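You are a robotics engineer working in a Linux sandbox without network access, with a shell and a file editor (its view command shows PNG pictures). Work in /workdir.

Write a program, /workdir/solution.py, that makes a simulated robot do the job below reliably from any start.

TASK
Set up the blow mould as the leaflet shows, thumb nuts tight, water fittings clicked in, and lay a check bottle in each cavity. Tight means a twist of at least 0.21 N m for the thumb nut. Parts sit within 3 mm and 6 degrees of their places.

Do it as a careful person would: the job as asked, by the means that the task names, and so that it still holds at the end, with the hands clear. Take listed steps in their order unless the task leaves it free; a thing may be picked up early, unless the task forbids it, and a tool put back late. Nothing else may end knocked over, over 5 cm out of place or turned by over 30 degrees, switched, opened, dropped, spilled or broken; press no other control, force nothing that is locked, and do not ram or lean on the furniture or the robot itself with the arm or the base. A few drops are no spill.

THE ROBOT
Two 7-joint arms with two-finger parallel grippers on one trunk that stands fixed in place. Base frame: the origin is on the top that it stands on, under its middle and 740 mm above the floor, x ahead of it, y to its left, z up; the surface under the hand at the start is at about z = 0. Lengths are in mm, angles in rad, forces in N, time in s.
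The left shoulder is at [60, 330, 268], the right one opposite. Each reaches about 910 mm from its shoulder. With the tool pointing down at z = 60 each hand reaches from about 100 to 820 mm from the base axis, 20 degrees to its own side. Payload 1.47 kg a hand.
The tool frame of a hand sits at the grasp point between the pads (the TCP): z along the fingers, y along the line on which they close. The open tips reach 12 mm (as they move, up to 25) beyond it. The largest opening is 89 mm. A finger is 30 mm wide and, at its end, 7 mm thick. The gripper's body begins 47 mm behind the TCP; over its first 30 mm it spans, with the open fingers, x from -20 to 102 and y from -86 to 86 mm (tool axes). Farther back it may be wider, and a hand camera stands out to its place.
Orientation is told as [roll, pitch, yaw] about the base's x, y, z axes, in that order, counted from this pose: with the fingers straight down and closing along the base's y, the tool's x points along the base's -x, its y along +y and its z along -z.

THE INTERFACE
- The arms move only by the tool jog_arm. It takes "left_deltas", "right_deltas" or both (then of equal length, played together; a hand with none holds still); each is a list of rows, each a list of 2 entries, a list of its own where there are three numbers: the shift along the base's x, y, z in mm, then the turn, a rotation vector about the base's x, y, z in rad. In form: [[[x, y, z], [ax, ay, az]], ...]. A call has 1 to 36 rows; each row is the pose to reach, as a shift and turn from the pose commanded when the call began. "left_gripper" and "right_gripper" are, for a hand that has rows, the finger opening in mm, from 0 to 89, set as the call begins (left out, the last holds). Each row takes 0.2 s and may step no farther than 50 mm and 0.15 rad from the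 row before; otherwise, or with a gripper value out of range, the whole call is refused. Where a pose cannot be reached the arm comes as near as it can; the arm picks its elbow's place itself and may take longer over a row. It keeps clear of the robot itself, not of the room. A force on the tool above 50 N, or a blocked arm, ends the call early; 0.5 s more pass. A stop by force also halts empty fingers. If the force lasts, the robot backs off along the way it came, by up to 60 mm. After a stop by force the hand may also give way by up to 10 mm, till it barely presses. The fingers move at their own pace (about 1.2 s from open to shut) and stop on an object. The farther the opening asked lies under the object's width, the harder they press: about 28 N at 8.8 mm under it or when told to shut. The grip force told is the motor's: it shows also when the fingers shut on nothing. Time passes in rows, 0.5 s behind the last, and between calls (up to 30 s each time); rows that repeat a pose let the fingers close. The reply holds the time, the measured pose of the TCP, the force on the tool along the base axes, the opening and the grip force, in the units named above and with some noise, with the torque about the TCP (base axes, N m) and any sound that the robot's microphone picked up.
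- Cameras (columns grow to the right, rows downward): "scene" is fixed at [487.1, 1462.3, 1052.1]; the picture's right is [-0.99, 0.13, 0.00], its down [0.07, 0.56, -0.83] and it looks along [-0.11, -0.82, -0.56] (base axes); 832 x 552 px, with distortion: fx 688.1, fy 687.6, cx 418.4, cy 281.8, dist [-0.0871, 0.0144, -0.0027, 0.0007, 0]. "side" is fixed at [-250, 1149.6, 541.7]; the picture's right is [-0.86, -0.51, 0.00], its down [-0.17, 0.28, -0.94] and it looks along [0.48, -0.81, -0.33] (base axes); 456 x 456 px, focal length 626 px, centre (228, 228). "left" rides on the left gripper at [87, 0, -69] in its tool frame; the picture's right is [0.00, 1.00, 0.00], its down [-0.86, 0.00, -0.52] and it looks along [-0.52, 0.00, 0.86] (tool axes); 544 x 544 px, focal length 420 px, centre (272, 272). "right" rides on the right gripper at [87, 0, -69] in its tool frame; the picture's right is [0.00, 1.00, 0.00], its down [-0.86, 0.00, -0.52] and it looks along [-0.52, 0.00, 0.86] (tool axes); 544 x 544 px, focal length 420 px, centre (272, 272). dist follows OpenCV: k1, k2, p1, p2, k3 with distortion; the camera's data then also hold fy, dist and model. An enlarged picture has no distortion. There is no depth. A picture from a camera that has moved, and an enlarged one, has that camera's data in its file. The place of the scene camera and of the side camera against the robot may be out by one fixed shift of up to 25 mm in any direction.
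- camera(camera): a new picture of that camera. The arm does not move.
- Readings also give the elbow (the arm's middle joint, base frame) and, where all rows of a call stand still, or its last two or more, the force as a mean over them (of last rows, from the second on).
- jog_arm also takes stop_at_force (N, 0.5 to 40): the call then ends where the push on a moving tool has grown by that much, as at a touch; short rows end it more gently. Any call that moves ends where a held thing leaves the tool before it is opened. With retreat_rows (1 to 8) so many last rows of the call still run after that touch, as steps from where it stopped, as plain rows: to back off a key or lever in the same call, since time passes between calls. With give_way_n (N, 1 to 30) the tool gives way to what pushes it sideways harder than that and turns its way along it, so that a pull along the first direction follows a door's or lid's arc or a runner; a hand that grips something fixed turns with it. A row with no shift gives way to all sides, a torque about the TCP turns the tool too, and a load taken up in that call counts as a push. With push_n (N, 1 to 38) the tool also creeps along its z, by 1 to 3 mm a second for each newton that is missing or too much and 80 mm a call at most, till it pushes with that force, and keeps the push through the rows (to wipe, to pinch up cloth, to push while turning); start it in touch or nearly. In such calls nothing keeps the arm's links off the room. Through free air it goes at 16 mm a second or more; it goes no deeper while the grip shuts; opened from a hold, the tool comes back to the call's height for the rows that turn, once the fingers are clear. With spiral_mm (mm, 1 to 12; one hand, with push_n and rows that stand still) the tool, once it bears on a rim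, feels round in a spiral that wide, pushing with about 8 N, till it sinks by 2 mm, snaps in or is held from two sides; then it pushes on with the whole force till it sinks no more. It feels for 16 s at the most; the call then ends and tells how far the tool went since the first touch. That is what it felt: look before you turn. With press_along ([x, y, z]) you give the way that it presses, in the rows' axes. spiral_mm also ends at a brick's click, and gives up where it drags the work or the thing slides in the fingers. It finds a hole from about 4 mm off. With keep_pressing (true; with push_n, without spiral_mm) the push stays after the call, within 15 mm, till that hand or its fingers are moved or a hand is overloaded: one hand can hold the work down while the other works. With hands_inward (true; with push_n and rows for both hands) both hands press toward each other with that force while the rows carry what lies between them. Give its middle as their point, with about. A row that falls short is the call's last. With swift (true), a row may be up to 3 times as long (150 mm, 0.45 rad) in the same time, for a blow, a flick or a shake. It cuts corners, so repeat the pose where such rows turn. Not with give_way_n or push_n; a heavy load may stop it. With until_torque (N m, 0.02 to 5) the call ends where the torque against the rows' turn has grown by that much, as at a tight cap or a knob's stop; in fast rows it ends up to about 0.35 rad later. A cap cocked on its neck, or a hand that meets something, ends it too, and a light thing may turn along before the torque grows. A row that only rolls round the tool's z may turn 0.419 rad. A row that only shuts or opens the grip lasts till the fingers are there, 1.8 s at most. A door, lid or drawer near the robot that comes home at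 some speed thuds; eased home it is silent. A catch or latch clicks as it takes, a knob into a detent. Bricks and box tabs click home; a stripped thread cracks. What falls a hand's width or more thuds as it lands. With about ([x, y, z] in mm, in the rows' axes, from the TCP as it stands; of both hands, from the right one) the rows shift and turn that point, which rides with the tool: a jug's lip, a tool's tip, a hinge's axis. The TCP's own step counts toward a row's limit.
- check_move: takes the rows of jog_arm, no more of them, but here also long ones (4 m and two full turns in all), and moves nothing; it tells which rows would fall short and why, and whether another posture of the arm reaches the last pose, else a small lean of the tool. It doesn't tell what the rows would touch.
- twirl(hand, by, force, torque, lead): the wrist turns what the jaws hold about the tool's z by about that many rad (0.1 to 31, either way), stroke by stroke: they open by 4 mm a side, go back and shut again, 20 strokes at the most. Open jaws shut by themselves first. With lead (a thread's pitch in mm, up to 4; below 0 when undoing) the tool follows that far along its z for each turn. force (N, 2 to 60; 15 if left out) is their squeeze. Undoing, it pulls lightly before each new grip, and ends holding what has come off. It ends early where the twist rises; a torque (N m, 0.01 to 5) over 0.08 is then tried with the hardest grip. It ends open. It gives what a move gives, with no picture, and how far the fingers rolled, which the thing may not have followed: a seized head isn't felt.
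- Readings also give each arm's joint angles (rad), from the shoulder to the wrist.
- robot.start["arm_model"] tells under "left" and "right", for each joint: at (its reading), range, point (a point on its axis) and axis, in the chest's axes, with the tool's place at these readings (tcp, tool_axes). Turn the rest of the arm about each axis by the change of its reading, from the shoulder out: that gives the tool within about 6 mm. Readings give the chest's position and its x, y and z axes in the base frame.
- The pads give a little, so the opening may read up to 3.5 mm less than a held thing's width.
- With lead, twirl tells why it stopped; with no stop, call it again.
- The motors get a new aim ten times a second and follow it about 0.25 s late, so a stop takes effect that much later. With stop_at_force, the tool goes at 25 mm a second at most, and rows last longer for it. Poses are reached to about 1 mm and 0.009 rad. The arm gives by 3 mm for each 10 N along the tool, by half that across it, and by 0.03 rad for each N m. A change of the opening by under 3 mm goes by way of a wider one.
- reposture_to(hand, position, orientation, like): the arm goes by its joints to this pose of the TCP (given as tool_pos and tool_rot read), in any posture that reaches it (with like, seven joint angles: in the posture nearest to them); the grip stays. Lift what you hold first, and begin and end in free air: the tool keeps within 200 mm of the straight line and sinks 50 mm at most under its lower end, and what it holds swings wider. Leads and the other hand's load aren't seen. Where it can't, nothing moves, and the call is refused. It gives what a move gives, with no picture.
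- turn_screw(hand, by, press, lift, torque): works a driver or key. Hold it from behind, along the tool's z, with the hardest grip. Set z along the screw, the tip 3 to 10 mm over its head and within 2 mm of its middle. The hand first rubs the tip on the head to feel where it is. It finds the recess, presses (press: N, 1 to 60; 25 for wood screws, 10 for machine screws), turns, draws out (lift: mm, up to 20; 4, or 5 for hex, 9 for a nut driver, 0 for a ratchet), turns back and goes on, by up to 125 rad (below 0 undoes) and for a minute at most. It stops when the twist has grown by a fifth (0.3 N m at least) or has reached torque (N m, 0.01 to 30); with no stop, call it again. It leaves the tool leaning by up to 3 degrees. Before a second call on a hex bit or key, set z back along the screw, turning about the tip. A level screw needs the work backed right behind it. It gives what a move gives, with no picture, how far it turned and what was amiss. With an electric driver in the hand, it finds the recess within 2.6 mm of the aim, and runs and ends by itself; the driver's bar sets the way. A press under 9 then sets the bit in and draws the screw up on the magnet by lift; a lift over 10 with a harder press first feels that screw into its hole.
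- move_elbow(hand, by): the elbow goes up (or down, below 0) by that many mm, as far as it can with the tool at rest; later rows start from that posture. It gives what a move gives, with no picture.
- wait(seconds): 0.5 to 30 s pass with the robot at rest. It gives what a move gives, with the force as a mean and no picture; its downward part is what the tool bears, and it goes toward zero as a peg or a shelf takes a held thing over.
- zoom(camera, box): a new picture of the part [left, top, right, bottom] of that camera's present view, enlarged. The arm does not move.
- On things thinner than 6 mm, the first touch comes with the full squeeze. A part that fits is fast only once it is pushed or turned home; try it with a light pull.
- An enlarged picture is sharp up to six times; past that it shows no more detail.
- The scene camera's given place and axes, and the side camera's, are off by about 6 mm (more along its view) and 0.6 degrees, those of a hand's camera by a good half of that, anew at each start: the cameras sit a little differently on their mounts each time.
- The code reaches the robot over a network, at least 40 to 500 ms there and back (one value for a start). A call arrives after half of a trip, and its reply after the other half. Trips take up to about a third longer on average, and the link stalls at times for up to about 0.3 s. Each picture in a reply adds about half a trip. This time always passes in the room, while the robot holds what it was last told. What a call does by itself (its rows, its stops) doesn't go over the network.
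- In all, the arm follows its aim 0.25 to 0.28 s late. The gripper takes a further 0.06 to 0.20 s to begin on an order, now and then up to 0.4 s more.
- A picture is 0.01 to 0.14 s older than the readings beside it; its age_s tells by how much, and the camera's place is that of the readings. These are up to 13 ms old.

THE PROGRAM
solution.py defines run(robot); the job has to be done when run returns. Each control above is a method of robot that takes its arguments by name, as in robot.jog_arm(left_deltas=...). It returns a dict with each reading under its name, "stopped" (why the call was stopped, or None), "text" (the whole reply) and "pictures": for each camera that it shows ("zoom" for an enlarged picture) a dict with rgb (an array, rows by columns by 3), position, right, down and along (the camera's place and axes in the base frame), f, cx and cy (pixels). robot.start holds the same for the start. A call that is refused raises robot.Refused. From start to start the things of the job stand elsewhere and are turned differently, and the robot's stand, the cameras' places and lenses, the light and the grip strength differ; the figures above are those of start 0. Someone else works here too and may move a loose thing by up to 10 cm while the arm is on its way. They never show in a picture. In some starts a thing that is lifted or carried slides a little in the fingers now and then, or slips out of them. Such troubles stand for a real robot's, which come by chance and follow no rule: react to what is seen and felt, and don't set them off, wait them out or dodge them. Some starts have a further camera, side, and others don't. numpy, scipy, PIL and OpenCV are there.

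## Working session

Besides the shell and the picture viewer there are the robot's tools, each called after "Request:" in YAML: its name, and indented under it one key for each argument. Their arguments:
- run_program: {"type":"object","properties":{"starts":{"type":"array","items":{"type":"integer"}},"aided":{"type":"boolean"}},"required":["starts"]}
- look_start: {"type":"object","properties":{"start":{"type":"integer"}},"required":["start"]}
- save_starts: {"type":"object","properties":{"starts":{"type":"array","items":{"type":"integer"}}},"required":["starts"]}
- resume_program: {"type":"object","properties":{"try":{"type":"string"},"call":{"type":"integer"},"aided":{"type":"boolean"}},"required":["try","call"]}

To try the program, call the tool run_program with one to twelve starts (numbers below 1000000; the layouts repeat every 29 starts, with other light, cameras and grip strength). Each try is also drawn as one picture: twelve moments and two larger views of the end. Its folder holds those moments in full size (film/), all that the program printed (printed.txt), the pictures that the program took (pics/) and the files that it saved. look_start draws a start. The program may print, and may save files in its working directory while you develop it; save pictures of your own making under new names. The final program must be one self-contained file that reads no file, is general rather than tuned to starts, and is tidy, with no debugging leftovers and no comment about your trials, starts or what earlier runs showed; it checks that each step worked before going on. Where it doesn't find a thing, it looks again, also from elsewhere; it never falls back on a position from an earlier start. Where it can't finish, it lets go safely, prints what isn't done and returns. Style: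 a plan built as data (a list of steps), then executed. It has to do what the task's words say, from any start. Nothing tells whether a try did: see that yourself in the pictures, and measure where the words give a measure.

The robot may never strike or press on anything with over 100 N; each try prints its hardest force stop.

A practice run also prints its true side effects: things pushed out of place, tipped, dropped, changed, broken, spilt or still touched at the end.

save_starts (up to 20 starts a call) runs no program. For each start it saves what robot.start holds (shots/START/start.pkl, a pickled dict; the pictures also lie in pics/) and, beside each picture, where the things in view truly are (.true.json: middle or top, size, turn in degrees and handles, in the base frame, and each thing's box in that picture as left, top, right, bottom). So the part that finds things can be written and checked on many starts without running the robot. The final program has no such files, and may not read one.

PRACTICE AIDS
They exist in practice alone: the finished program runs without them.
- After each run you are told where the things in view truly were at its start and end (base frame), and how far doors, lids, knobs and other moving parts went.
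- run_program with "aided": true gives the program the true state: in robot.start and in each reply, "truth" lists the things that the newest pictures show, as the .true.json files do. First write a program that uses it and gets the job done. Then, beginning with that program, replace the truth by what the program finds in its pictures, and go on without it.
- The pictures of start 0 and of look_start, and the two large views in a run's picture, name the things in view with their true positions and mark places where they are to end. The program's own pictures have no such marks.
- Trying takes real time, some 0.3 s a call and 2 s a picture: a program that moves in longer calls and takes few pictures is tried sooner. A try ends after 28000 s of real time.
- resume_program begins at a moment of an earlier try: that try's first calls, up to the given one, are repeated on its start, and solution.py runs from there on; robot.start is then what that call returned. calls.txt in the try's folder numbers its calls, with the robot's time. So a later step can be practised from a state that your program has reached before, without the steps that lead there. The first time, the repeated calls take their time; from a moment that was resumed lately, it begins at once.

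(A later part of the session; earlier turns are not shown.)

```bash
cd /workdir; f() { sed -E 's/(right|left)_mean force: \[[^]]*\]//; s/ +/ /g; s/the commanded pose is now the measured one//' | cut -c1-175 | grep -v "89.0}"; }; awk '/== STEP guide bush on the red/,/== STEP guide pin on the blue/' runs/028_start4/verbose.txt | f | head -42; echo; awk '/== STEP body insert on the blue/,/== STEP body insert on the red/' runs/028_start14/verbose.txt | f | head -24; echo;  awk '/== STEP guide pin on the blue/,/== STEP guide pin on the red/' runs/028_start5/verbose.txt | f | tail -n +10| head -50
```

```text
== STEP guide bush on the red side call 637 real 2003
 move guide bush [ 247. -189. 11.] right c6.9(2.5 2.5 1.9) tilt 5->75 open 14 tip [-4. 0. 33.] end [ 334. -128. 27.] 5s
 #638 repos r -> [306.2 -25.6 182. ] F [-0.2 0.6 -0.6] gap 88.7 
 #639 repos r -> [ 244.3 -175.4 112.9] F [-0.2 -0.8 0.2] gap 88.7 
 #640 jog_a r [0. 0. 0.] 1 {'right_gripper': 34.0} -> [ 244.5 -175.1 112.5] F [-0.1 -0.5 -0.7] gap 33.9 
 sight v141 guide bush shift [-0.15 0.72 0. ] turn 0.012 merit 0.79
 #643 jog_a r [ -0.8 0.6 -58.6] 12 {'stop_at_force': 4.0} -> [ 243.2 -175.1 55. ] F [ 0.3 -1. 0.9] gap 33.9 
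 #644 jog_a r [ 0.2 0.1 -0.5] 1 -> [ 244. -174.3 53.9] F [-0.5 0.3 0.5] gap 33.9 
 #645 jog_a r [ 0. 0. -16.] 7 {'stop_at_force': 4.0} -> [ 244.4 -174.5 38. ] F [ 0.3 -1.7 1.3] gap 33.9 
 #646 jog_a r [0. 0. 0.] 1 {'right_gripper': 0.0} -> [ 245.2 -173.6 43.2] F [-4.5 -1.8 17.5] gap 9.1 
 #647 jog_a r [0. 0. 0.] 1 {'right_gripper': 34.0} -> [ 245.7 -173.9 44.5] F [-0.1 -0.6 -0.3] gap 34.3 
guide bush on the red side: the guide bush was not gripped squarely.
 #648 jog_a r [ 0. 0. 56.] 12 {'stop_at_force': 15} -> [ 245. -174.4 93.8] F [ 0. -1.1 -0.9] gap 34.3 
 #649 jog_a r [0. 0. 6.8] 2 {'stop_at_force': 15} -> [ 244.3 -174.5 100. ] F [0. 0. 0.3] gap 34.3 
 #650 repos r -> [ 226.7 -111.1 215.9] F [ 0. 0. -0.7] gap 34.3 
 #653 repos r -> [ 323.7 -167.2 216.3] F [-0.1 -0.6 0.7] gap 88.9 
 identify#30 ['bush'] [ 247. -188. 11.] -> guide bush [ 255.3 -188.6 10.1] tilt 90 merit 0.88 1.8s
 #655 repos r -> [ 235.2 -264.8 214.9] F [-0.4 0.2 -0.2] gap 88.9 
 identify#31 ['bush'] [ 247. -188. 11.] -> guide bush [ 255.3 -188.6 10.3] tilt 90 merit 0.85 2.6s
 move guide bush [ 255. -189. 10.] left c4.3(1.6 2.2 0.2) tilt 15->0 open 9 tip [ 4. 0. 19.] end [455. 278. 10.] 3s
 #657 repos r -> [ 361.8 -491.1 312.6] F [-0.8 -0.8 0.6] gap 88.9 
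 #658 repos r -> [ 117.6 -831.4 409.3] F [-0.3 -0.1 0.6] gap 88.9 
 #659 repos l -> [602. 371.5 370.9] F [ 0.7 0.5 -0.7] gap 88.7 
 #660 repos l -> [ 228.1 -190.3 105.3] F [ 0.6 0.1 -0.5] gap 88.7 
 #661 jog_a l [0. 0. 0.] 1 {'left_gripper': 29.0} -> [ 229.5 -191.1 105. ] F [ 0.5 -0.3 0.1] gap 29.2 
 sight v145 guide bush shift [-0.13 -1.22 0. ] turn 0.001 merit 0.85
 #664 jog_a l [ 14.9 1.3 -59.3] 13 {'stop_at_force': 4.0} -> [ 244.9 -189.5 46.2] F [-0.2 -0.3 0.1] gap 29.2 
 #665 jog_a l [ 0. -0.3 -0.2] 1 -> [ 244.7 -189.6 46.5] F [0.6 0.7 0.2] gap 29.2 
 #666 jog_a l [ 4.1 0.7 -15.5] 7 {'stop_at_force': 4.0} -> [ 249.7 -189.7 30.4] F [-0.4 -0.1 0.7] gap 29.2 
 #667 jog_a l [0. 0. 0.] 1 {'left_gripper': 0.0} -> [ 249.8 -189.6 30.4] F [ 0.9 0.4 -0.3] gap 19.8 
 #668 jog_a l [-19.7 -3.2 74.4] 16 {'stop_at_force': 15} -> [ 229.9 -192.2 105.1] F [ 0.5 -0.1 -0.4] gap 19.8 
 #669 repos l -> [416.2 25.9 111.9] F [-0.9 0.1 -0.2] gap 19.8 
 #670 repos l -> [438.8 268. 106. ] F [ 0.8 -0.6 0.2] gap 19.8 
 grasp v146 guide bush slide [-0.83 0.16 -0.79] turn [ 0. 13. 0.] agree 0.56 true slide [-2.72 -0.49 0.2 ] tilt 90
 #672 jog_a l [ 1.6 0.4 -67. ] 14 {'stop_at_force': 2.5} -> [439.4 268.3 38.7] F [-0.2 0.5 0.7] gap 19.8 
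 #673 jog_a l [0.5 0.2 0.1] 1 -> [440. 269.2 38.8] F [-0.6 -0.2 -0.4] gap 19.8 
 #674 jog_a l [ 0. -0. -10.] 5 {'stop_at_force': 2.5} -> [441.3 268.2 31.3] F [-0.3 0.2 0.7] gap 19.8 stopped in row 5 (left hand): touch
 #675 jog_a l [0. 0. 0.] 1 {'left_gripper': 30.0} -> [441.3 268.2 31.2] F [-0.8 0.2 -0.1] gap 29.6 
 #676 jog_a l [-0. 0. 68.7] 14 {'stop_at_force': 15} -> [440.3 268.7 99.6] F [-0.7 0.4 -0.2] gap 30.0 
 #677 repos l -> [497.1 324.6 216.2] F [0.4 0. 0.7] gap 29.4 
 #680 repos l -> [461.3 192.4 215.8] F [ 0.3 -0.2 -0.3] gap 88.3 
 identify#32 ['bush'] [441. 269. 11.] -> guide bush [440.7 269.6 9.7] tilt 90 merit 0.81 0.9s

== STEP body insert on the blue side call 257 real 635
 move body insert [414. 193. 19.] left c1.1(0.9 0.1 0.2) tilt 0->0 open 14 tip [ 0. 0. 21.] end [302. 18. 25.] 1s
 #258 repos l -> [413.8 193.6 117.8] F [-0.4 0.6 0.9] gap 88.7 
 #259 jog_a l [0. 0. 0.] 1 {'left_gripper': 69.9} -> [413.6 193.2 117.4] F [ 0.3 -0.3 0.2] gap 70.1 
 sight v72 body insert shift [-0.57 -0.74 0. ] turn 0.000 merit 0.84
 #262 jog_a l [ -1.2 -0.2 -59. ] 12 {'stop_at_force': 4.0} -> [412.2 192.3 58.8] F [ 0.6 -0.3 0.4] gap 70.1 
 #263 jog_a l [ 0.3 0.4 -0.1] 1 -> [413. 192.9 57.6] F [1.1 0.4 0.4] gap 70.1 
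 #264 jog_a l [ 0. -0. -16.] 7 {'stop_at_force': 4.0} -> [412.7 193.5 41.7] F [ 0.1 0. -0.3] gap 70.1 
 #265 jog_a l [0. 0. 0.] 1 {'left_gripper': 0.0} -> [412.6 193.5 41.7] F [0.3 0.1 0.4] gap 0.0 
 #266 jog_a l [0. 0. 0.] 1 {'left_gripper': 69.9} -> [412.6 193.5 41.6] F [0.3 0.4 0. ] gap 70.3 
body insert on the blue side: the body insert was not gripped squarely.
 #267 jog_a l [-0. 0. 52.] 11 {'stop_at_force': 15} -> [412.7 193.9 94.7] F [-0.9 -0.1 -0.4] gap 70.3 
 #268 repos l -> [357.2 136.7 223.8] F [-0.4 1.1 0.4] gap 70.3 
 #271 repos l -> [489.5 172.5 223.4] F [0.2 0.8 0.5] gap 89.0 
 identify#20 ['body'] [413. 192. 19.] -> None 2.1s
 #273 repos l -> [393. 268.7 223.6] F [-0.4 -0.8 0. ] gap 89.0 
 identify#21 ['body'] [413. 192. 19.] -> None 2.5s
 #275 repos l -> [438.7 194.2 298.2] F [ 0.5 -0.1 -0.1] gap 89.0 
 #276 repos l -> [451.9 122.3 346.3] F [0.5 0. 0.2] gap 89.0 
 #278 repos l -> [451.8 262.7 345.7] F [ 0.1 -0.2 0.2] gap 89.0 
 #280 repos l -> [441.4 99.8 219.7] F [-0.5 0.1 0.1] gap 89.0 
 #282 repos l -> [573.7 134.7 219.7] F [-0.1 -0.8 -0.3] gap 89.0 
 identify#22 ['body'] [497. 155. 15.] -> body insert [493.7 161.3 19. ] tilt 0 merit 0.85 0.3s
 move body insert [494. 161. 19.] left c1.1(0.9 0.1 0.1) tilt 0->0 open 14 tip [ 0. 0. 21.] end [302. 18. 25.] 1s

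 #556 jog_a r [ 0. 0. 75.] 16 {'stop_at_force': 15} -> [ 525.1 -140.9 122.5] F [ 0. -0.3 -0.8] gap 13.8 
 #557 repos r -> [332. 78. 121.8] F [-0.5 0.1 -1.2] gap 13.8 
 grasp v125 guide pin slide [ 4.63 -0.38 10.22] turn [ 0. -104. 0.] agree 0.61 true slide [ 1.25 0.75 15.88] tilt 1
 mould v126 vs own [-0.11 -0.23 -0. ] vs mean [-0.05 -0.73 0. ] yaw 0.1 agree 0.78
 #560 jog_a r [ 3.9 -6.9 -22.2] 6 {'stop_at_force': 4.0} -> [335.8 71.3 101.3] F [-0.1 1.7 0.5] gap 13.8 
 #561 jog_a r [ 0.2 -0.1 -0.9] 1 -> [336.4 70.9 99. ] F [-0.9 1.6 -0.1] gap 13.8 
 #562 jog_a r [ 0. 0. -15.8] 11 {'stop_at_force': 4.0} -> [336.6 71.4 92.9] F [ 0.9 1.6 -0.6] gap 13.8 stopped in row 7 (right hand): touch
 #563 jog_a r [0. 0. 0.] 2 {'push_n': 9, 'spiral_mm': 3.5, 'press_along': [0, 0, -1]} -> [336.7 76.4 87.7] F [-1.2 -0.5 0.8] gap 13.9 | the right tool went since the first tou
 #564 jog_a r [0. 0. 1.3] 4 -> [336.8 76.4 87.9] F [-3.6 -1.6 -2.3] gap 13.9 
 #565 jog_a r [0. 0. 1.3] 4 -> [336.9 76.7 90.1] F [-1.7 -2.8 -1.5] gap 13.9 
 #566 jog_a r [ 0. 0. -6.9] 5 {'stop_at_force': 4.0} -> [336.7 76.4 87.9] F [-1.4 -0.6 0.2] gap 13.9 stopped in row 5 (right hand): touch
 #567 jog_a r [ 0. 0. 34.1] 5 -> [336.1 77.4 121.6] F [ 0.8 -0.5 -1.2] gap 13.7 
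 grasp v127 guide pin slide [-0.55 -0.22 -0.46] turn [ -1. -34. -0.] agree 0.73 true slide [-3.51 1.23 3.72] tilt 2
 mould v128 vs own [-0.17 0.05 -0. ] vs mean [-0.12 -0.45 0. ] yaw 0.2 agree 0.80
 #570 jog_a r [ -0.4 -5.6 -22.9] 6 {'stop_at_force': 4.0} -> [336.7 71.9 99.5] F [-0.3 1.8 1.5] gap 13.7 
 #571 jog_a r [-0.1 -0.5 -0.2] 1 -> [336.6 70.9 99.9] F [0.3 1.2 1.4] gap 13.7 
 #572 jog_a r [ 0. 0. -17.3] 12 {'stop_at_force': 4.0} -> [336.3 71.5 88.1] F [ 0.5 1.3 -0.1] gap 13.7 stopped in row 10 (right hand): touch
 #573 jog_a r [0. 0. 0.] 2 {'push_n': 9, 'spiral_mm': 3.5, 'press_along': [0, 0, -1]} -> [334.7 75.3 84.4] F [-4.1 -1.3 8.6] gap 14.1 | the right tool went since the first tou
 #574 jog_a r [0. 0. 1.3] 4 -> [334.9 75.1 84.3] F [-2. -0.3 6. ] gap 14.1 
 #575 jog_a r [0. 0. 1.3] 4 -> [334.9 75. 84.3] F [-1.9 0. 3. ] gap 14.1 
 #576 jog_a r [0. 0. 1.3] 4 -> [334.8 74.4 84.1] F [-0.8 2. -0.6] gap 14.1 
 #577 jog_a r [0. 0. 1.3] 4 -> [335.1 73.7 84.7] F [-1.3 2.7 -1.7] gap 14.1 
 #578 jog_a r [0. 0. 1.3] 4 -> [334.6 73.9 86.7] F [-0.2 0.3 -0.6] gap 14.1 
 #579 jog_a r [ 0. 0. -4.1] 3 {'stop_at_force': 4.0} -> [335. 74.5 84.4] F [-1.3 -0.1 0.5] gap 14.1 stopped in row 3 (right hand): touch
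 #580 jog_a r [0. 0. 0.] 1 {'right_gripper': 24.0} -> [335.2 74.5 84.4] F [0.8 0.6 0.1] gap 24.0 
 #581 jog_a r [-0.1 -0.1 17.6] 4 {'stop_at_force': 15} -> [335.2 74.3 102. ] F [-0.3 0.2 -0.2] gap 24.0 
 #583 repos r -> [368.5 87.2 191.3] F [ 0.3 -0.3 -0.3] gap 24.0 
 measure v130 guide pin off [0.24 0.42 0.77] turn 0.001 merit 0.81 true off [0.81 0.56 0.2 ] tilt 0
== STEP guide pin on the red side call 585 real 1755
```

```bash
cd /workdir; cat dev/t_grasp.py; timeout 550 python3 dev/t_grasp.py 028_start4 028_start5 028_start14 028_start3 2>&1 | tail -60
```

```text
exec(open('/workdir/dev/lib.py').read())
import re,types
for run in sys.argv[1:]:
    g=Log(run); V=open(glob.glob('/workdir/runs/%s*'%run)[0]+'/verbose.txt').read(); print(run)
    for n,name,p0,p1,room in g.L['grasps']:
        v=g.view(n); th=Thing(ALLK[name],p0); R=g.room(room); R.things.append(th); d=g.L['views'][n]
        rig=types.SimpleNamespace(held=th,room=R,grasp=inv(p0)@v.tool,gap=d['gap'],view=lambda *a:v,tool=lambda:v.tool)
        e=Eyes(rig); t=time.time()
        try: e.check_grasp()
        except Trouble as x: print(n,x); continue
        s=(th.middle-apply(p0,th.shape.middle))@v.tool[:3,:3]; tr=re.search(r'grasp v%d .*?(agree.*)'%n,V)[1]
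        print(n,d['hand'][0],'%-12s'%name[:12],'jaws %.1f'%(inv(v.tool)@v.screens[0].pose)[1,3],'slide',s.round(1),'turn %.0f'%(1000*rotvec(th.pose[:3,:3]@p0[:3,:3].T)@v.tool[:3,1]),'agree %.2f'%agreement(th.shape,th.pose,[v],R.besides(th)),'| was',tr[:60])
105 r blue water f jaws -0.0 slide [ 0.9 -0.1  0.9] turn 3 agree 0.79 | was agree 0.81 true slide [1.12 0.52 0.82] tilt 1
110 r red water fi jaws -0.0 slide [ 0.4 -0.3  0.4] turn -8 agree 0.85 | was agree 0.85 
115 r guide bush   jaws -0.0 slide [ 1.  -0.3  1. ] turn 9 agree 0.76 | was agree 0.75 true slide [ 2.    0.98 -0.12] tilt 0
120 r guide bush   jaws -0.0 slide [ 1.1 -0.2  1.2] turn -4 agree 0.79 | was agree 0.79 true slide [ 1.41  0.61 -0.67] tilt 1
125 r guide pin    jaws -0.0 slide [ 1.5 -0.2 12.8] turn -104 agree 0.65 | was agree 0.61 true slide [ 1.25  0.75 15.88] tilt 1
127 r guide pin    jaws -0.0 slide [-0.6 -0.2 -0.5] turn -33 agree 0.73 | was agree 0.73 true slide [-3.51  1.23  3.72] tilt 2
132 r guide pin    jaws -0.0 slide [ 0.8 -0.2  0.7] turn 13 agree 0.75 | was agree 0.76 true slide [ 2.91 -0.17  0.41] tilt 1
137 r check bottle jaws -0.0 slide [0.1 0.  0.1] turn 12 agree 0.64 | was agree 0.64 true slide [ 3.36 -0.32 -0.44] tilt 90
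140 r check bottle jaws -0.0 slide [ 0.5 -0.   0.4] turn 6 agree 0.70 | was agree 0.70 true slide [ 2.57 -0.39 -0.52] tilt 91
028_start14
53 r base insert  jaws 0.0 slide [-2.6 -0.1  0.4] turn 9 agree 0.83 | was agree 0.82 true slide [ 0.    0.06 -0.65] tilt 0
58 l base insert  jaws -0.8 slide [-2.3  0.8  0.5] turn 10 agree 0.85 | was agree 0.63 true slide [-1.99 -0.03  0.01] tilt 0
63 l neck insert  jaws -0.8 slide [-1.1  0.6 -0.9] turn -5 agree 0.74 | was agree 0.62 true slide [-2.24 -0.33 -0.57] tilt 0
68 l neck insert  jaws -0.8 slide [0.  0.8 0. ] turn 1 agree 0.79 | was agree 0.58 true slide [ 0.03 -0.11 -0.67] tilt 0
81 l body insert  jaws -0.8 slide [-0.6  0.9 -0.5] turn 4 agree 0.90 | was agree 0.45 true slide [-1.54  0.53  0.28] tilt 0
86 r body insert  jaws 0.0 slide [-3.3 -0.1 -0.3] turn -7 agree 0.85 | was agree 0.84 true slide [-3.43  0.01 -0.7 ] tilt 0
91 r clamp bar    jaws 0.0 slide [-0.7 -0.1 -0.6] turn 3 agree 0.83 | was agree 0.82 true slide [-1.   -1.26 -0.56] tilt 0
100 r clamp bar    jaws 0.0 slide [ 0.2 -0.1  0.2] turn -4 agree 0.82 | was agree 0.83 true slide [-1.24  0.92  0.98] tilt 0
131 l thumb nut    jaws -0.8 slide [-1.   0.8 -1. ] turn 27 agree 0.82 | was agree 0.56 true slide [ 79.11 504.74  74.83] tilt 0
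136 r thumb nut    jaws 0.0 slide [-0.3 -0.1 -0.3] turn 7 agree 0.85 | was agree 0.84 true slide [-0.13  0.65  0.16] tilt 0
141 l blue water f jaws -0.8 slide [-0.7  0.5 -0.7] turn -12 agree 0.77 | was agree 0.65 true slide [-0.68  0.06 -0.06] tilt 0
146 r red water fi jaws 0.0 slide [-0.7 -0.3 -0.7] turn 24 agree 0.82 | was agree 0.81 
148 r red water fi jaws 0.0 slide [ 0.  -0.1  0. ] turn 5 agree 0.82 | was agree 0.81 
150 r red water fi jaws 0.0 slide [-0.3 -0.1 -0.2] turn -33 agree 0.83 | was agree 0.82 
155 r guide bush   jaws 0.0 slide [-0.7 -0.1 -0.6] turn 0 agree 0.78 | was agree 0.78 true slide [-1.33 -1.03 -0.22] tilt 0
160 r guide bush   jaws 0.0 slide [-1.  -0.1 -0.9] turn -14 agree 0.83 | was agree 0.83 true slide [-1.58  0.52 -0.67] tilt 0
165 r guide pin    jaws 0.0 slide [-6.6 -0.   1.9] turn -86 agree 0.73 | was agree 0.74 true slide [-1.16 -1.13  0.54] tilt 0
167 r guide pin    jaws 0.0 slide [ 0. -0.  0.] turn -25 agree 0.71 | was agree 0.71 true slide [ 5.08 -0.79 -2.38] tilt 0
169 r guide pin    jaws 0.0 slide [-0. -0. -0.] turn -14 agree 0.71 | was agree 0.70 true slide [ 5.26 -1.   -2.53] tilt 0
174 r guide pin    jaws 0.0 slide [-2.7  0.1  0.1] turn 10 agree 0.79 | was agree 0.79 true slide [-3.12  0.89 -0.16] tilt 0
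179 r check bottle jaws 0.0 slide [-0.1 -0.  -0.1] turn 6 agree 0.53 | was agree 0.53 true slide [-2.82 -0.42 -0.78] tilt 90
182 r check bottle jaws 0.0 slide [-1.7 -0.1 -1.5] turn 2 agree 0.75 | was agree 0.74 true slide [-3.1   0.32 -0.25] tilt 90
028_start3
49 l base insert  jaws -0.5 slide [-2.2  0.6  0.7] turn -2 agree 0.84 | was agree 0.72 true slide [-1.34  1.41  0.67] tilt 0
54 l base insert  jaws -0.5 slide [-1.6  0.5  1.2] turn 5 agree 0.82 | was agree 0.68 true slide [-1.41  0.31  0.64] tilt 0
59 r neck insert  jaws -0.2 slide [-0.5  0.1 -0.4] turn -9 agree 0.78 | was agree 0.78 true slide [-1.15  0.51 -0.12] tilt 0
64 r neck insert  jaws -0.2 slide [-0.3  0.2 -0.3] turn -11 agree 0.77 | was agree 0.76 true slide [-0.54  0.99  0.17] tilt 0
69 l body insert  jaws -0.5 slide [0.1 0.5 0. ] turn 6 agree 0.84 | was agree 0.60 true slide [-0.46 -0.08  0.64] tilt 0
73 l body insert  jaws -0.5 slide [-0.4  0.2 -0.4] turn 5 agree 0.68 | was agree 0.69 true slide [0.03 1.09 0.03] tilt 0
78 l body insert  jaws -0.5 slide [-0.4  0.3 -0.3] turn -1 agree 0.72 | was agree 0.67 true slide [-1.48 -0.41  0.04] tilt 0
83 l clamp bar    jaws -0.5 slide [-0.2  0.5 -0.2] turn 5 agree 0.71 | was agree 0.45 true slide [-1.87  1.9  -0.11] tilt 0
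88 l clamp bar    jaws -0.5 slide [-0.1  0.6  2.9] turn -1 agree 0.87 | was agree 0.46 true slide [-0.28  1.47  2.33] tilt 0
93 r thumb nut    jaws -0.2 slide [-0.6  0.1 -0.6] turn -2 agree 0.80 | was agree 0.77 true slide [-0.54 -0.45  0.1 ] tilt 0
98 r thumb nut    jaws -0.2 slide [-1.1  0.1 -1.1] turn -21 agree 0.91 | was agree 0.91 true slide [-101.6   276.58   33.37] tilt 0
102 l thumb nut    jaws -0.5 slide [-0.7  0.5 -0.7] turn 21 agree 0.83 | was agree 0.70 true slide [-135.88    2.17   26.93] tilt 0
107 r blue water f jaws -0.2 slide [-0.4  0.1 -0.4] turn 4 agree 0.83 | was agree 0.83 true slide [-1.31  0.26  0.31] tilt 0
117 r blue water f jaws -0.2 slide [-0.4 -0.2 -0.4] turn -5 agree 0.77 | was agree 0.74 true slide [-1.78  0.08  1.46] tilt 1
122 r blue water f jaws -0.2 slide [-0.4  0.1 -0.4] turn -8 agree 0.70 | was agree 0.75 true slide [-1.95  1.1   0.6 ] tilt 1
127 l red water fi jaws -0.5 slide [-0.4  0.7 -0.5] turn 5 agree 0.86 | was agree 0.75 
129 l red water fi jaws -0.5 slide [-0.1  0.2 -0.1] turn -26 agree 0.83 | was agree 0.73 
131 l red water fi jaws -0.5 slide [-0.   0.3 -0. ] turn -20 agree 0.81 | was agree 0.73 
136 l red water fi jaws -0.5 slide [-0.4  0.5 -0.5] turn -14 agree 0.85 | was agree 0.72 
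145 r guide bush   jaws -0.2 slide [-0.5  0.2 -0.6] turn 11 agree 0.83 | was agree 0.79 true slide [-0.57  1.15 -0.22] tilt 90
150 r guide bush   jaws -0.2 slide [-0.6  0.3 -0.7] turn -3 agree 0.83 | was agree 0.77 true slide [-1.47  1.48 -1.02] tilt 0
155 r guide bush   jaws -0.2 slide [-0.3  0.2 -0.2] turn -6 agree 0.81 | was agree 0.79 true slide [ 0.46  1.14 -0.82] tilt 0
160 r guide pin    jaws -0.2 slide [-0.8 -0.1 -0.8] turn -18 agree 0.76 | was agree 0.75 true slide [-2.53  0.21 -0.44] tilt 0
165 r guide pin    jaws -0.2 slide [-0.4 -0.  -0.4] turn -7 agree 0.74 | was agree 0.00 true slide [-0.2  -0.61  0.39] tilt 0
169 r guide pin    jaws -0.2 slide [-1. -0. -1.] turn 3 agree 0.71 | was agree 0.70 true slide [-2.23  0.19 -0.08] tilt 0
174 r check bottle jaws -0.2 slide [-0.   0.2 -0. ] turn -3 agree 0.76 | was agree 0.72 true slide [-0.24  0.    0.12] tilt 90
177 r check bottle jaws -0.2 slide [-1.4  0.2 -1.2] turn -9 agree 0.72 | was agree 0.69 true slide [-1.72  0.43 -0.78] tilt 90
```

```bash
cd /workdir; ls; ls dev dev/src; wc dev/src/*.py
```

```text
dev
pics
runs
shots
solution.py
start0
v
dev:
ba.py
base.py
build.py
ed.py
gt.py
kin.py
lib.py
m1.py
m2.py
m3.py
m4.py
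measure.py
mont.py
ortho.py
plot.py
src
src_023
src_028
t_arm.py
t_col.py
t_grasp.py
t_id.py
t_plan.py
t_probe.py
t_ray.py
t_route.py
t_self.py
t_show.py
t_tmp.py
t_tmp2.py
t_unex.py
t_v.py
truth.py
x_log.py
x_probe.py
x_probe2.py
x_self.py
x_survey.py
x_t.py
x_work.py

dev/src:
10_geometry.py
20_things.py
30_fit.py
35_search.py
40_arm.py
50_rig.py
60_look.py
70_grasp.py
80_work.py
90_plan.py
95_run.py
   236   1183   9147 dev/src/10_geometry.py
   131    959   6877 dev/src/20_things.py
   233   1341  11098 dev/src/30_fit.py
   250   1592  13158 dev/src/35_search.py
   138   1077   7459 dev/src/40_arm.py
   326   1881  16678 dev/src/50_rig.py
   287   1906  16426 dev/src/60_look.py
   163   1149   9360 dev/src/70_grasp.py
   286   1423  13240 dev/src/80_work.py
    40    274   2205 dev/src/90_plan.py
    15     37    437 dev/src/95_run.py
  2105  12822 106085 total
```

```bash
cd /workdir; cat dev/src/70_grasp.py
```

```text
# ---------------------------------------------------------------- planning how to move a thing

DEPTHS = (4, 5.5, 7, 9, 11, 14, 17, 20, 24, 29)     # how far the finger tips reach onto a thing
OFFSETS = (0, 5, -5, 9, -9, 12, -12)                # how far the pads stand aside
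STEEPEST = 1.62

Grip = namedtuple("Grip", "cost pose width")                # the tool's pose in the thing's frame
Stop = namedtuple("Stop", "cost place opening posture")     # the thing's pose at one end of a move
Move = namedtuple("Move", "cost hand grip start end")


@functools.cache
def grips(kind):
    """Every way to hold a kind. The cost grows as the hold gets shorter, shallower or more lopsided."""
    found = []
    for hold, pitch in itertools.product(kind.holds, np.arange(24) * np.pi / 12):
        z = turn(hold.axis * pitch) @ -Z
        axes = np.column_stack([np.cross(hold.axis, z), hold.axis, z])
        patch, middle = hold.patch @ axes, kind.shape.middle @ axes
        for depth, offset in itertools.product(DEPTHS, OFFSETS):
            front = patch[:, 2].min() + depth
            reached = patch[(patch[:, 2] < front - 0.5) & (patch[:, 2] > front - PAD_LENGTH)]
            origin = np.array([reached[:, 0].mean() + offset, 0, front - tip(hold.width)])
            touched = reached[abs(reached[:, 0] - origin[0]) < PAD_HALF_WIDTH - 2]
            if len(touched) > 5:
                centre = touched.mean(0)
                cost = 3 / norm(touched.std(0)) + 3 / (front - centre[2]) + 0.02 * norm(centre - middle)
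                found.append(Grip(cost + 0.04 * abs(offset), frame(axes @ origin, axes), hold.width))
    return found


def fits_in_hand(kind, grip):
    skin = apply(inv(grip.pose), kind.shape.skin)
    return fingers(round(grip.width)).shape.bulk_distance(skin).min() > -0.7 and PALM.bulk_distance(skin).min() > 4


def is_axial(grip):
    return grip.pose[2, 2] < -0.999 and norm(grip.pose[:2, 3]) < 0.1


def hover_over(tools, places, kind):
    """The tool poses, on the way out, at which the hand and what it holds are high enough to travel."""
    hand = np.vstack([fingers(20).shape.corners, PALM.corners])
    lowest = np.minimum(apply(tools, hand)[..., 2].min(-1), apply(places, kind.shape.corners)[..., 2].min(-1))
    way = way_out(tools)
    return shifted(tools, way * (np.maximum(CRUISE - lowest, 25) / way[..., 2])[..., None])


def tilt_cost(tools):
    tilt = np.arccos(np.clip(-tools[..., 2, 2], -1, 1))
    return np.where((tilt < STEEPEST) & (abs(tools[..., 2, 1]) < 0.8), 1.1 * tilt + abs(tools[..., 2, 1]), np.inf)


def squared(thing):
    """A thing's pose, with a round one turned about its axis so that its y axis is level."""
    if not thing.kind.is_round:
        return thing.pose
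    z = thing.pose[:3, 2]
    y = unit(np.cross(z, X) if abs(z[2]) > 0.997 else np.cross(Z, z))
    return frame(thing.pose[:3, 3], np.column_stack([np.cross(y, z), y, z]))


class Planner:
    """Chooses the hand, the grip and the postures with which a thing goes from one place to another."""

    def __init__(self, rig, eyes):
        self.rig, self.room, self.eyes = rig, rig.room, eyes
        self.failed = []        # the hands and tool poses that did not work

    def elbow_room(self, thing, grip, places, spares):
        """For each place: a cost for how tight it is for the hand, and the best opening of the jaws."""
        tools = places @ grip.pose
        costs, openings = tilt_cost(tools), np.zeros(len(tools))
        left = np.flatnonzero(np.isfinite(costs) & (apply(tools, PALM.corners)[..., 2].min(1) > 4))
        shut = self.rig.hand_clearance(tools[left], grip.width, [thing], 7) if len(left) else np.zeros(0)
        left, shut, room = left[shut > 0.8], shut[shut > 0.8], np.zeros(len(tools))
        for spare in spares if len(left) else ():
            way = np.array([shifted(tools[left], way_out(tools[left]) * d) for d in (0, 14, 35, 70)])
            clear = self.rig.hand_clearance(way.reshape(-1, 4, 4), grip.width + 2 * spare, [thing], 7)
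            clear = np.minimum(clear.reshape(len(way), -1).min(0), np.minimum(shut, spare))
            better = clear > room[left]
            room[left[better]], openings[left[better]] = clear[better], grip.width + 2 * spare
        return np.where(room > 0.8, costs + np.maximum(0, 6 - room) ** 2 / 16, np.inf), openings

    def best_stop(self, hand, thing, grip, places, costs, openings):
        usable = np.flatnonzero(np.isfinite(costs))
        tools = places[usable] @ grip.pose
        postures, strain = self.rig.postures(hand, hover_over(tools, places[usable], thing.kind), tools)
        total = costs[usable] + strain + 0.08 * abs(postures - self.rig.joints(hand)).max(1)
        for other_hand, tool in self.failed:
            alike = norm(rotvec(tools[:, :3, :3] @ tool[:3, :3].T), axis=1) < 0.35
            total += 2.5 * (other_hand == hand) * (alike & (norm(tools[:, :3, 3] - tool[:3, 3], axis=1) < 20))
        i = total.argmin()
        return Stop(total[i], places[usable[i]], openings[usable[i]], postures[i])

    def roomy_grips(self, thing, starts, ends, axial):
        """The grips, good ones first, for which the hand has room at both ends of a move."""
        choice = [grip for grip in grips(thing.kind) if is_axial(grip) or not axial]
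        poses = np.array([grip.pose for grip in choice])[:, None]
        bounds = [grip.cost for grip in choice] + tilt_cost(starts @ poses).min(1) + tilt_cost(ends @ poses).min(1)
        for grip in (choice[i] for i in bounds.argsort() if np.isfinite(bounds[i])):
            at_start = self.elbow_room(thing, grip, starts, (7, 4.5, 3))
            if np.isfinite(at_start[0].min()) and fits_in_hand(thing.kind, grip):
                at_end = self.elbow_room(thing, grip, ends, (5, 3))
                if np.isfinite(at_end[0].min()):
                    yield grip.cost + at_start[0].min() + at_end[0].min(), grip, at_start, at_end

    def direct(self, thing, ends, axial=False):
        """The best move that takes a thing to one of some poses, if there is one."""
        starts, moves = squared(thing) @ np.array(thing.kind.likes), []
        options = self.roomy_grips(thing, starts, ends, axial)
        for round_ in range(8):
            batch = sorted(itertools.islice(options, 24), key=lambda option: option[0])
            for cost, grip, at_start, at_end in batch:
                if moves and cost > min(moves)[0] - 0.5:
                    break
                for hand in HANDS:
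                    start = self.best_stop(hand, thing, grip, starts, *at_start)
                    end = np.isfinite(start.cost) and self.best_stop(hand, thing, grip, ends, *at_end)
                    if end and np.isfinite(end.cost):
                        total = grip.cost + start.cost + end.cost + 0.3 * (hand != self.rig.hand)
                        moves.append(Move(total + 1e-9 * len(moves), hand, grip, start, end))
            if not batch or (moves and min(moves).cost < 5 + round_):
                break
        return min(moves, default=None)

    def free_spots(self, thing):
        """A few spots on the bench that have much room around them and suit both arms."""
        low, high = self.eyes.bench
        spots = grid(steps(140, 520, 20), steps(low[1] + 120, high[1] - 120, 20), [10])
        room = self.room.distance(spots, [thing], thing.shape.radius + 90, bench=False) - thing.shape.radius
        reaches = np.array([norm(spots - arm.base, axis=1) for arm in self.rig.arms.values()])
        merits = room - 0.15 * abs(reaches.min(0) - 390) - 0.1 * np.maximum(0, reaches.max(0) - 680)
        merits -= 0.04 * norm(spots - thing.middle, axis=1) + 1000 * (room < 12)
        for _ in range(3):
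            best = spots[merits.argmax()]
            merits[norm(spots - best, axis=1) < 150] = -np.inf
            yield best * (1, 1, 0)

    def resting_places(self, thing):
        """For each way to rest that is no worse than the present one, and each free spot: the poses there."""
        kind = thing.kind
        tilt = angle(thing.pose[:3, :3] @ kind.rests[0], Z)
        ledges = apply(self.eyes.mould.pose, grid([75, -55], [125, -125], [MOULD_TOP]))
        for up in kind.rests:
            gain, is_usual = tilt - angle(up, kind.rests[0]), up is kind.rests[0]
            rolls = kind.likes[::12] if kind.is_round and abs(up[2]) < 1 else kind.likes[:1]
            poses = np.array([frame(axes=turn(Z * yaw) @ turn(swing(up, Z))) @ roll
                              for yaw in circle(12) + np.pi / 12 for roll in rolls])
            centred = -apply(poses, kind.shape.middle[None])[:, 0] * (1, 1, 0)
            poses = shifted(poses, centred - np.outer(apply(poses, kind.shape.corners)[..., 2].min(1), Z))
            if is_usual or gain > -0.4:
                yield from (shifted(poses, spot) for spot in self.free_spots(thing))
            if not is_usual and gain > 1:     # the mould's edge leaves room for a hand that lies level
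                yield from (shifted(poses, spot) for spot in ledges)

    def by_way_of_bench(self, thing):
        """A move that sets a thing down where and how it is easier to take."""
        for places in self.resting_places(thing):
            move = self.direct(thing, places)
            if move:
                return move
        raise Trouble(f"no hand gets hold of the {thing.kind.name}")
```

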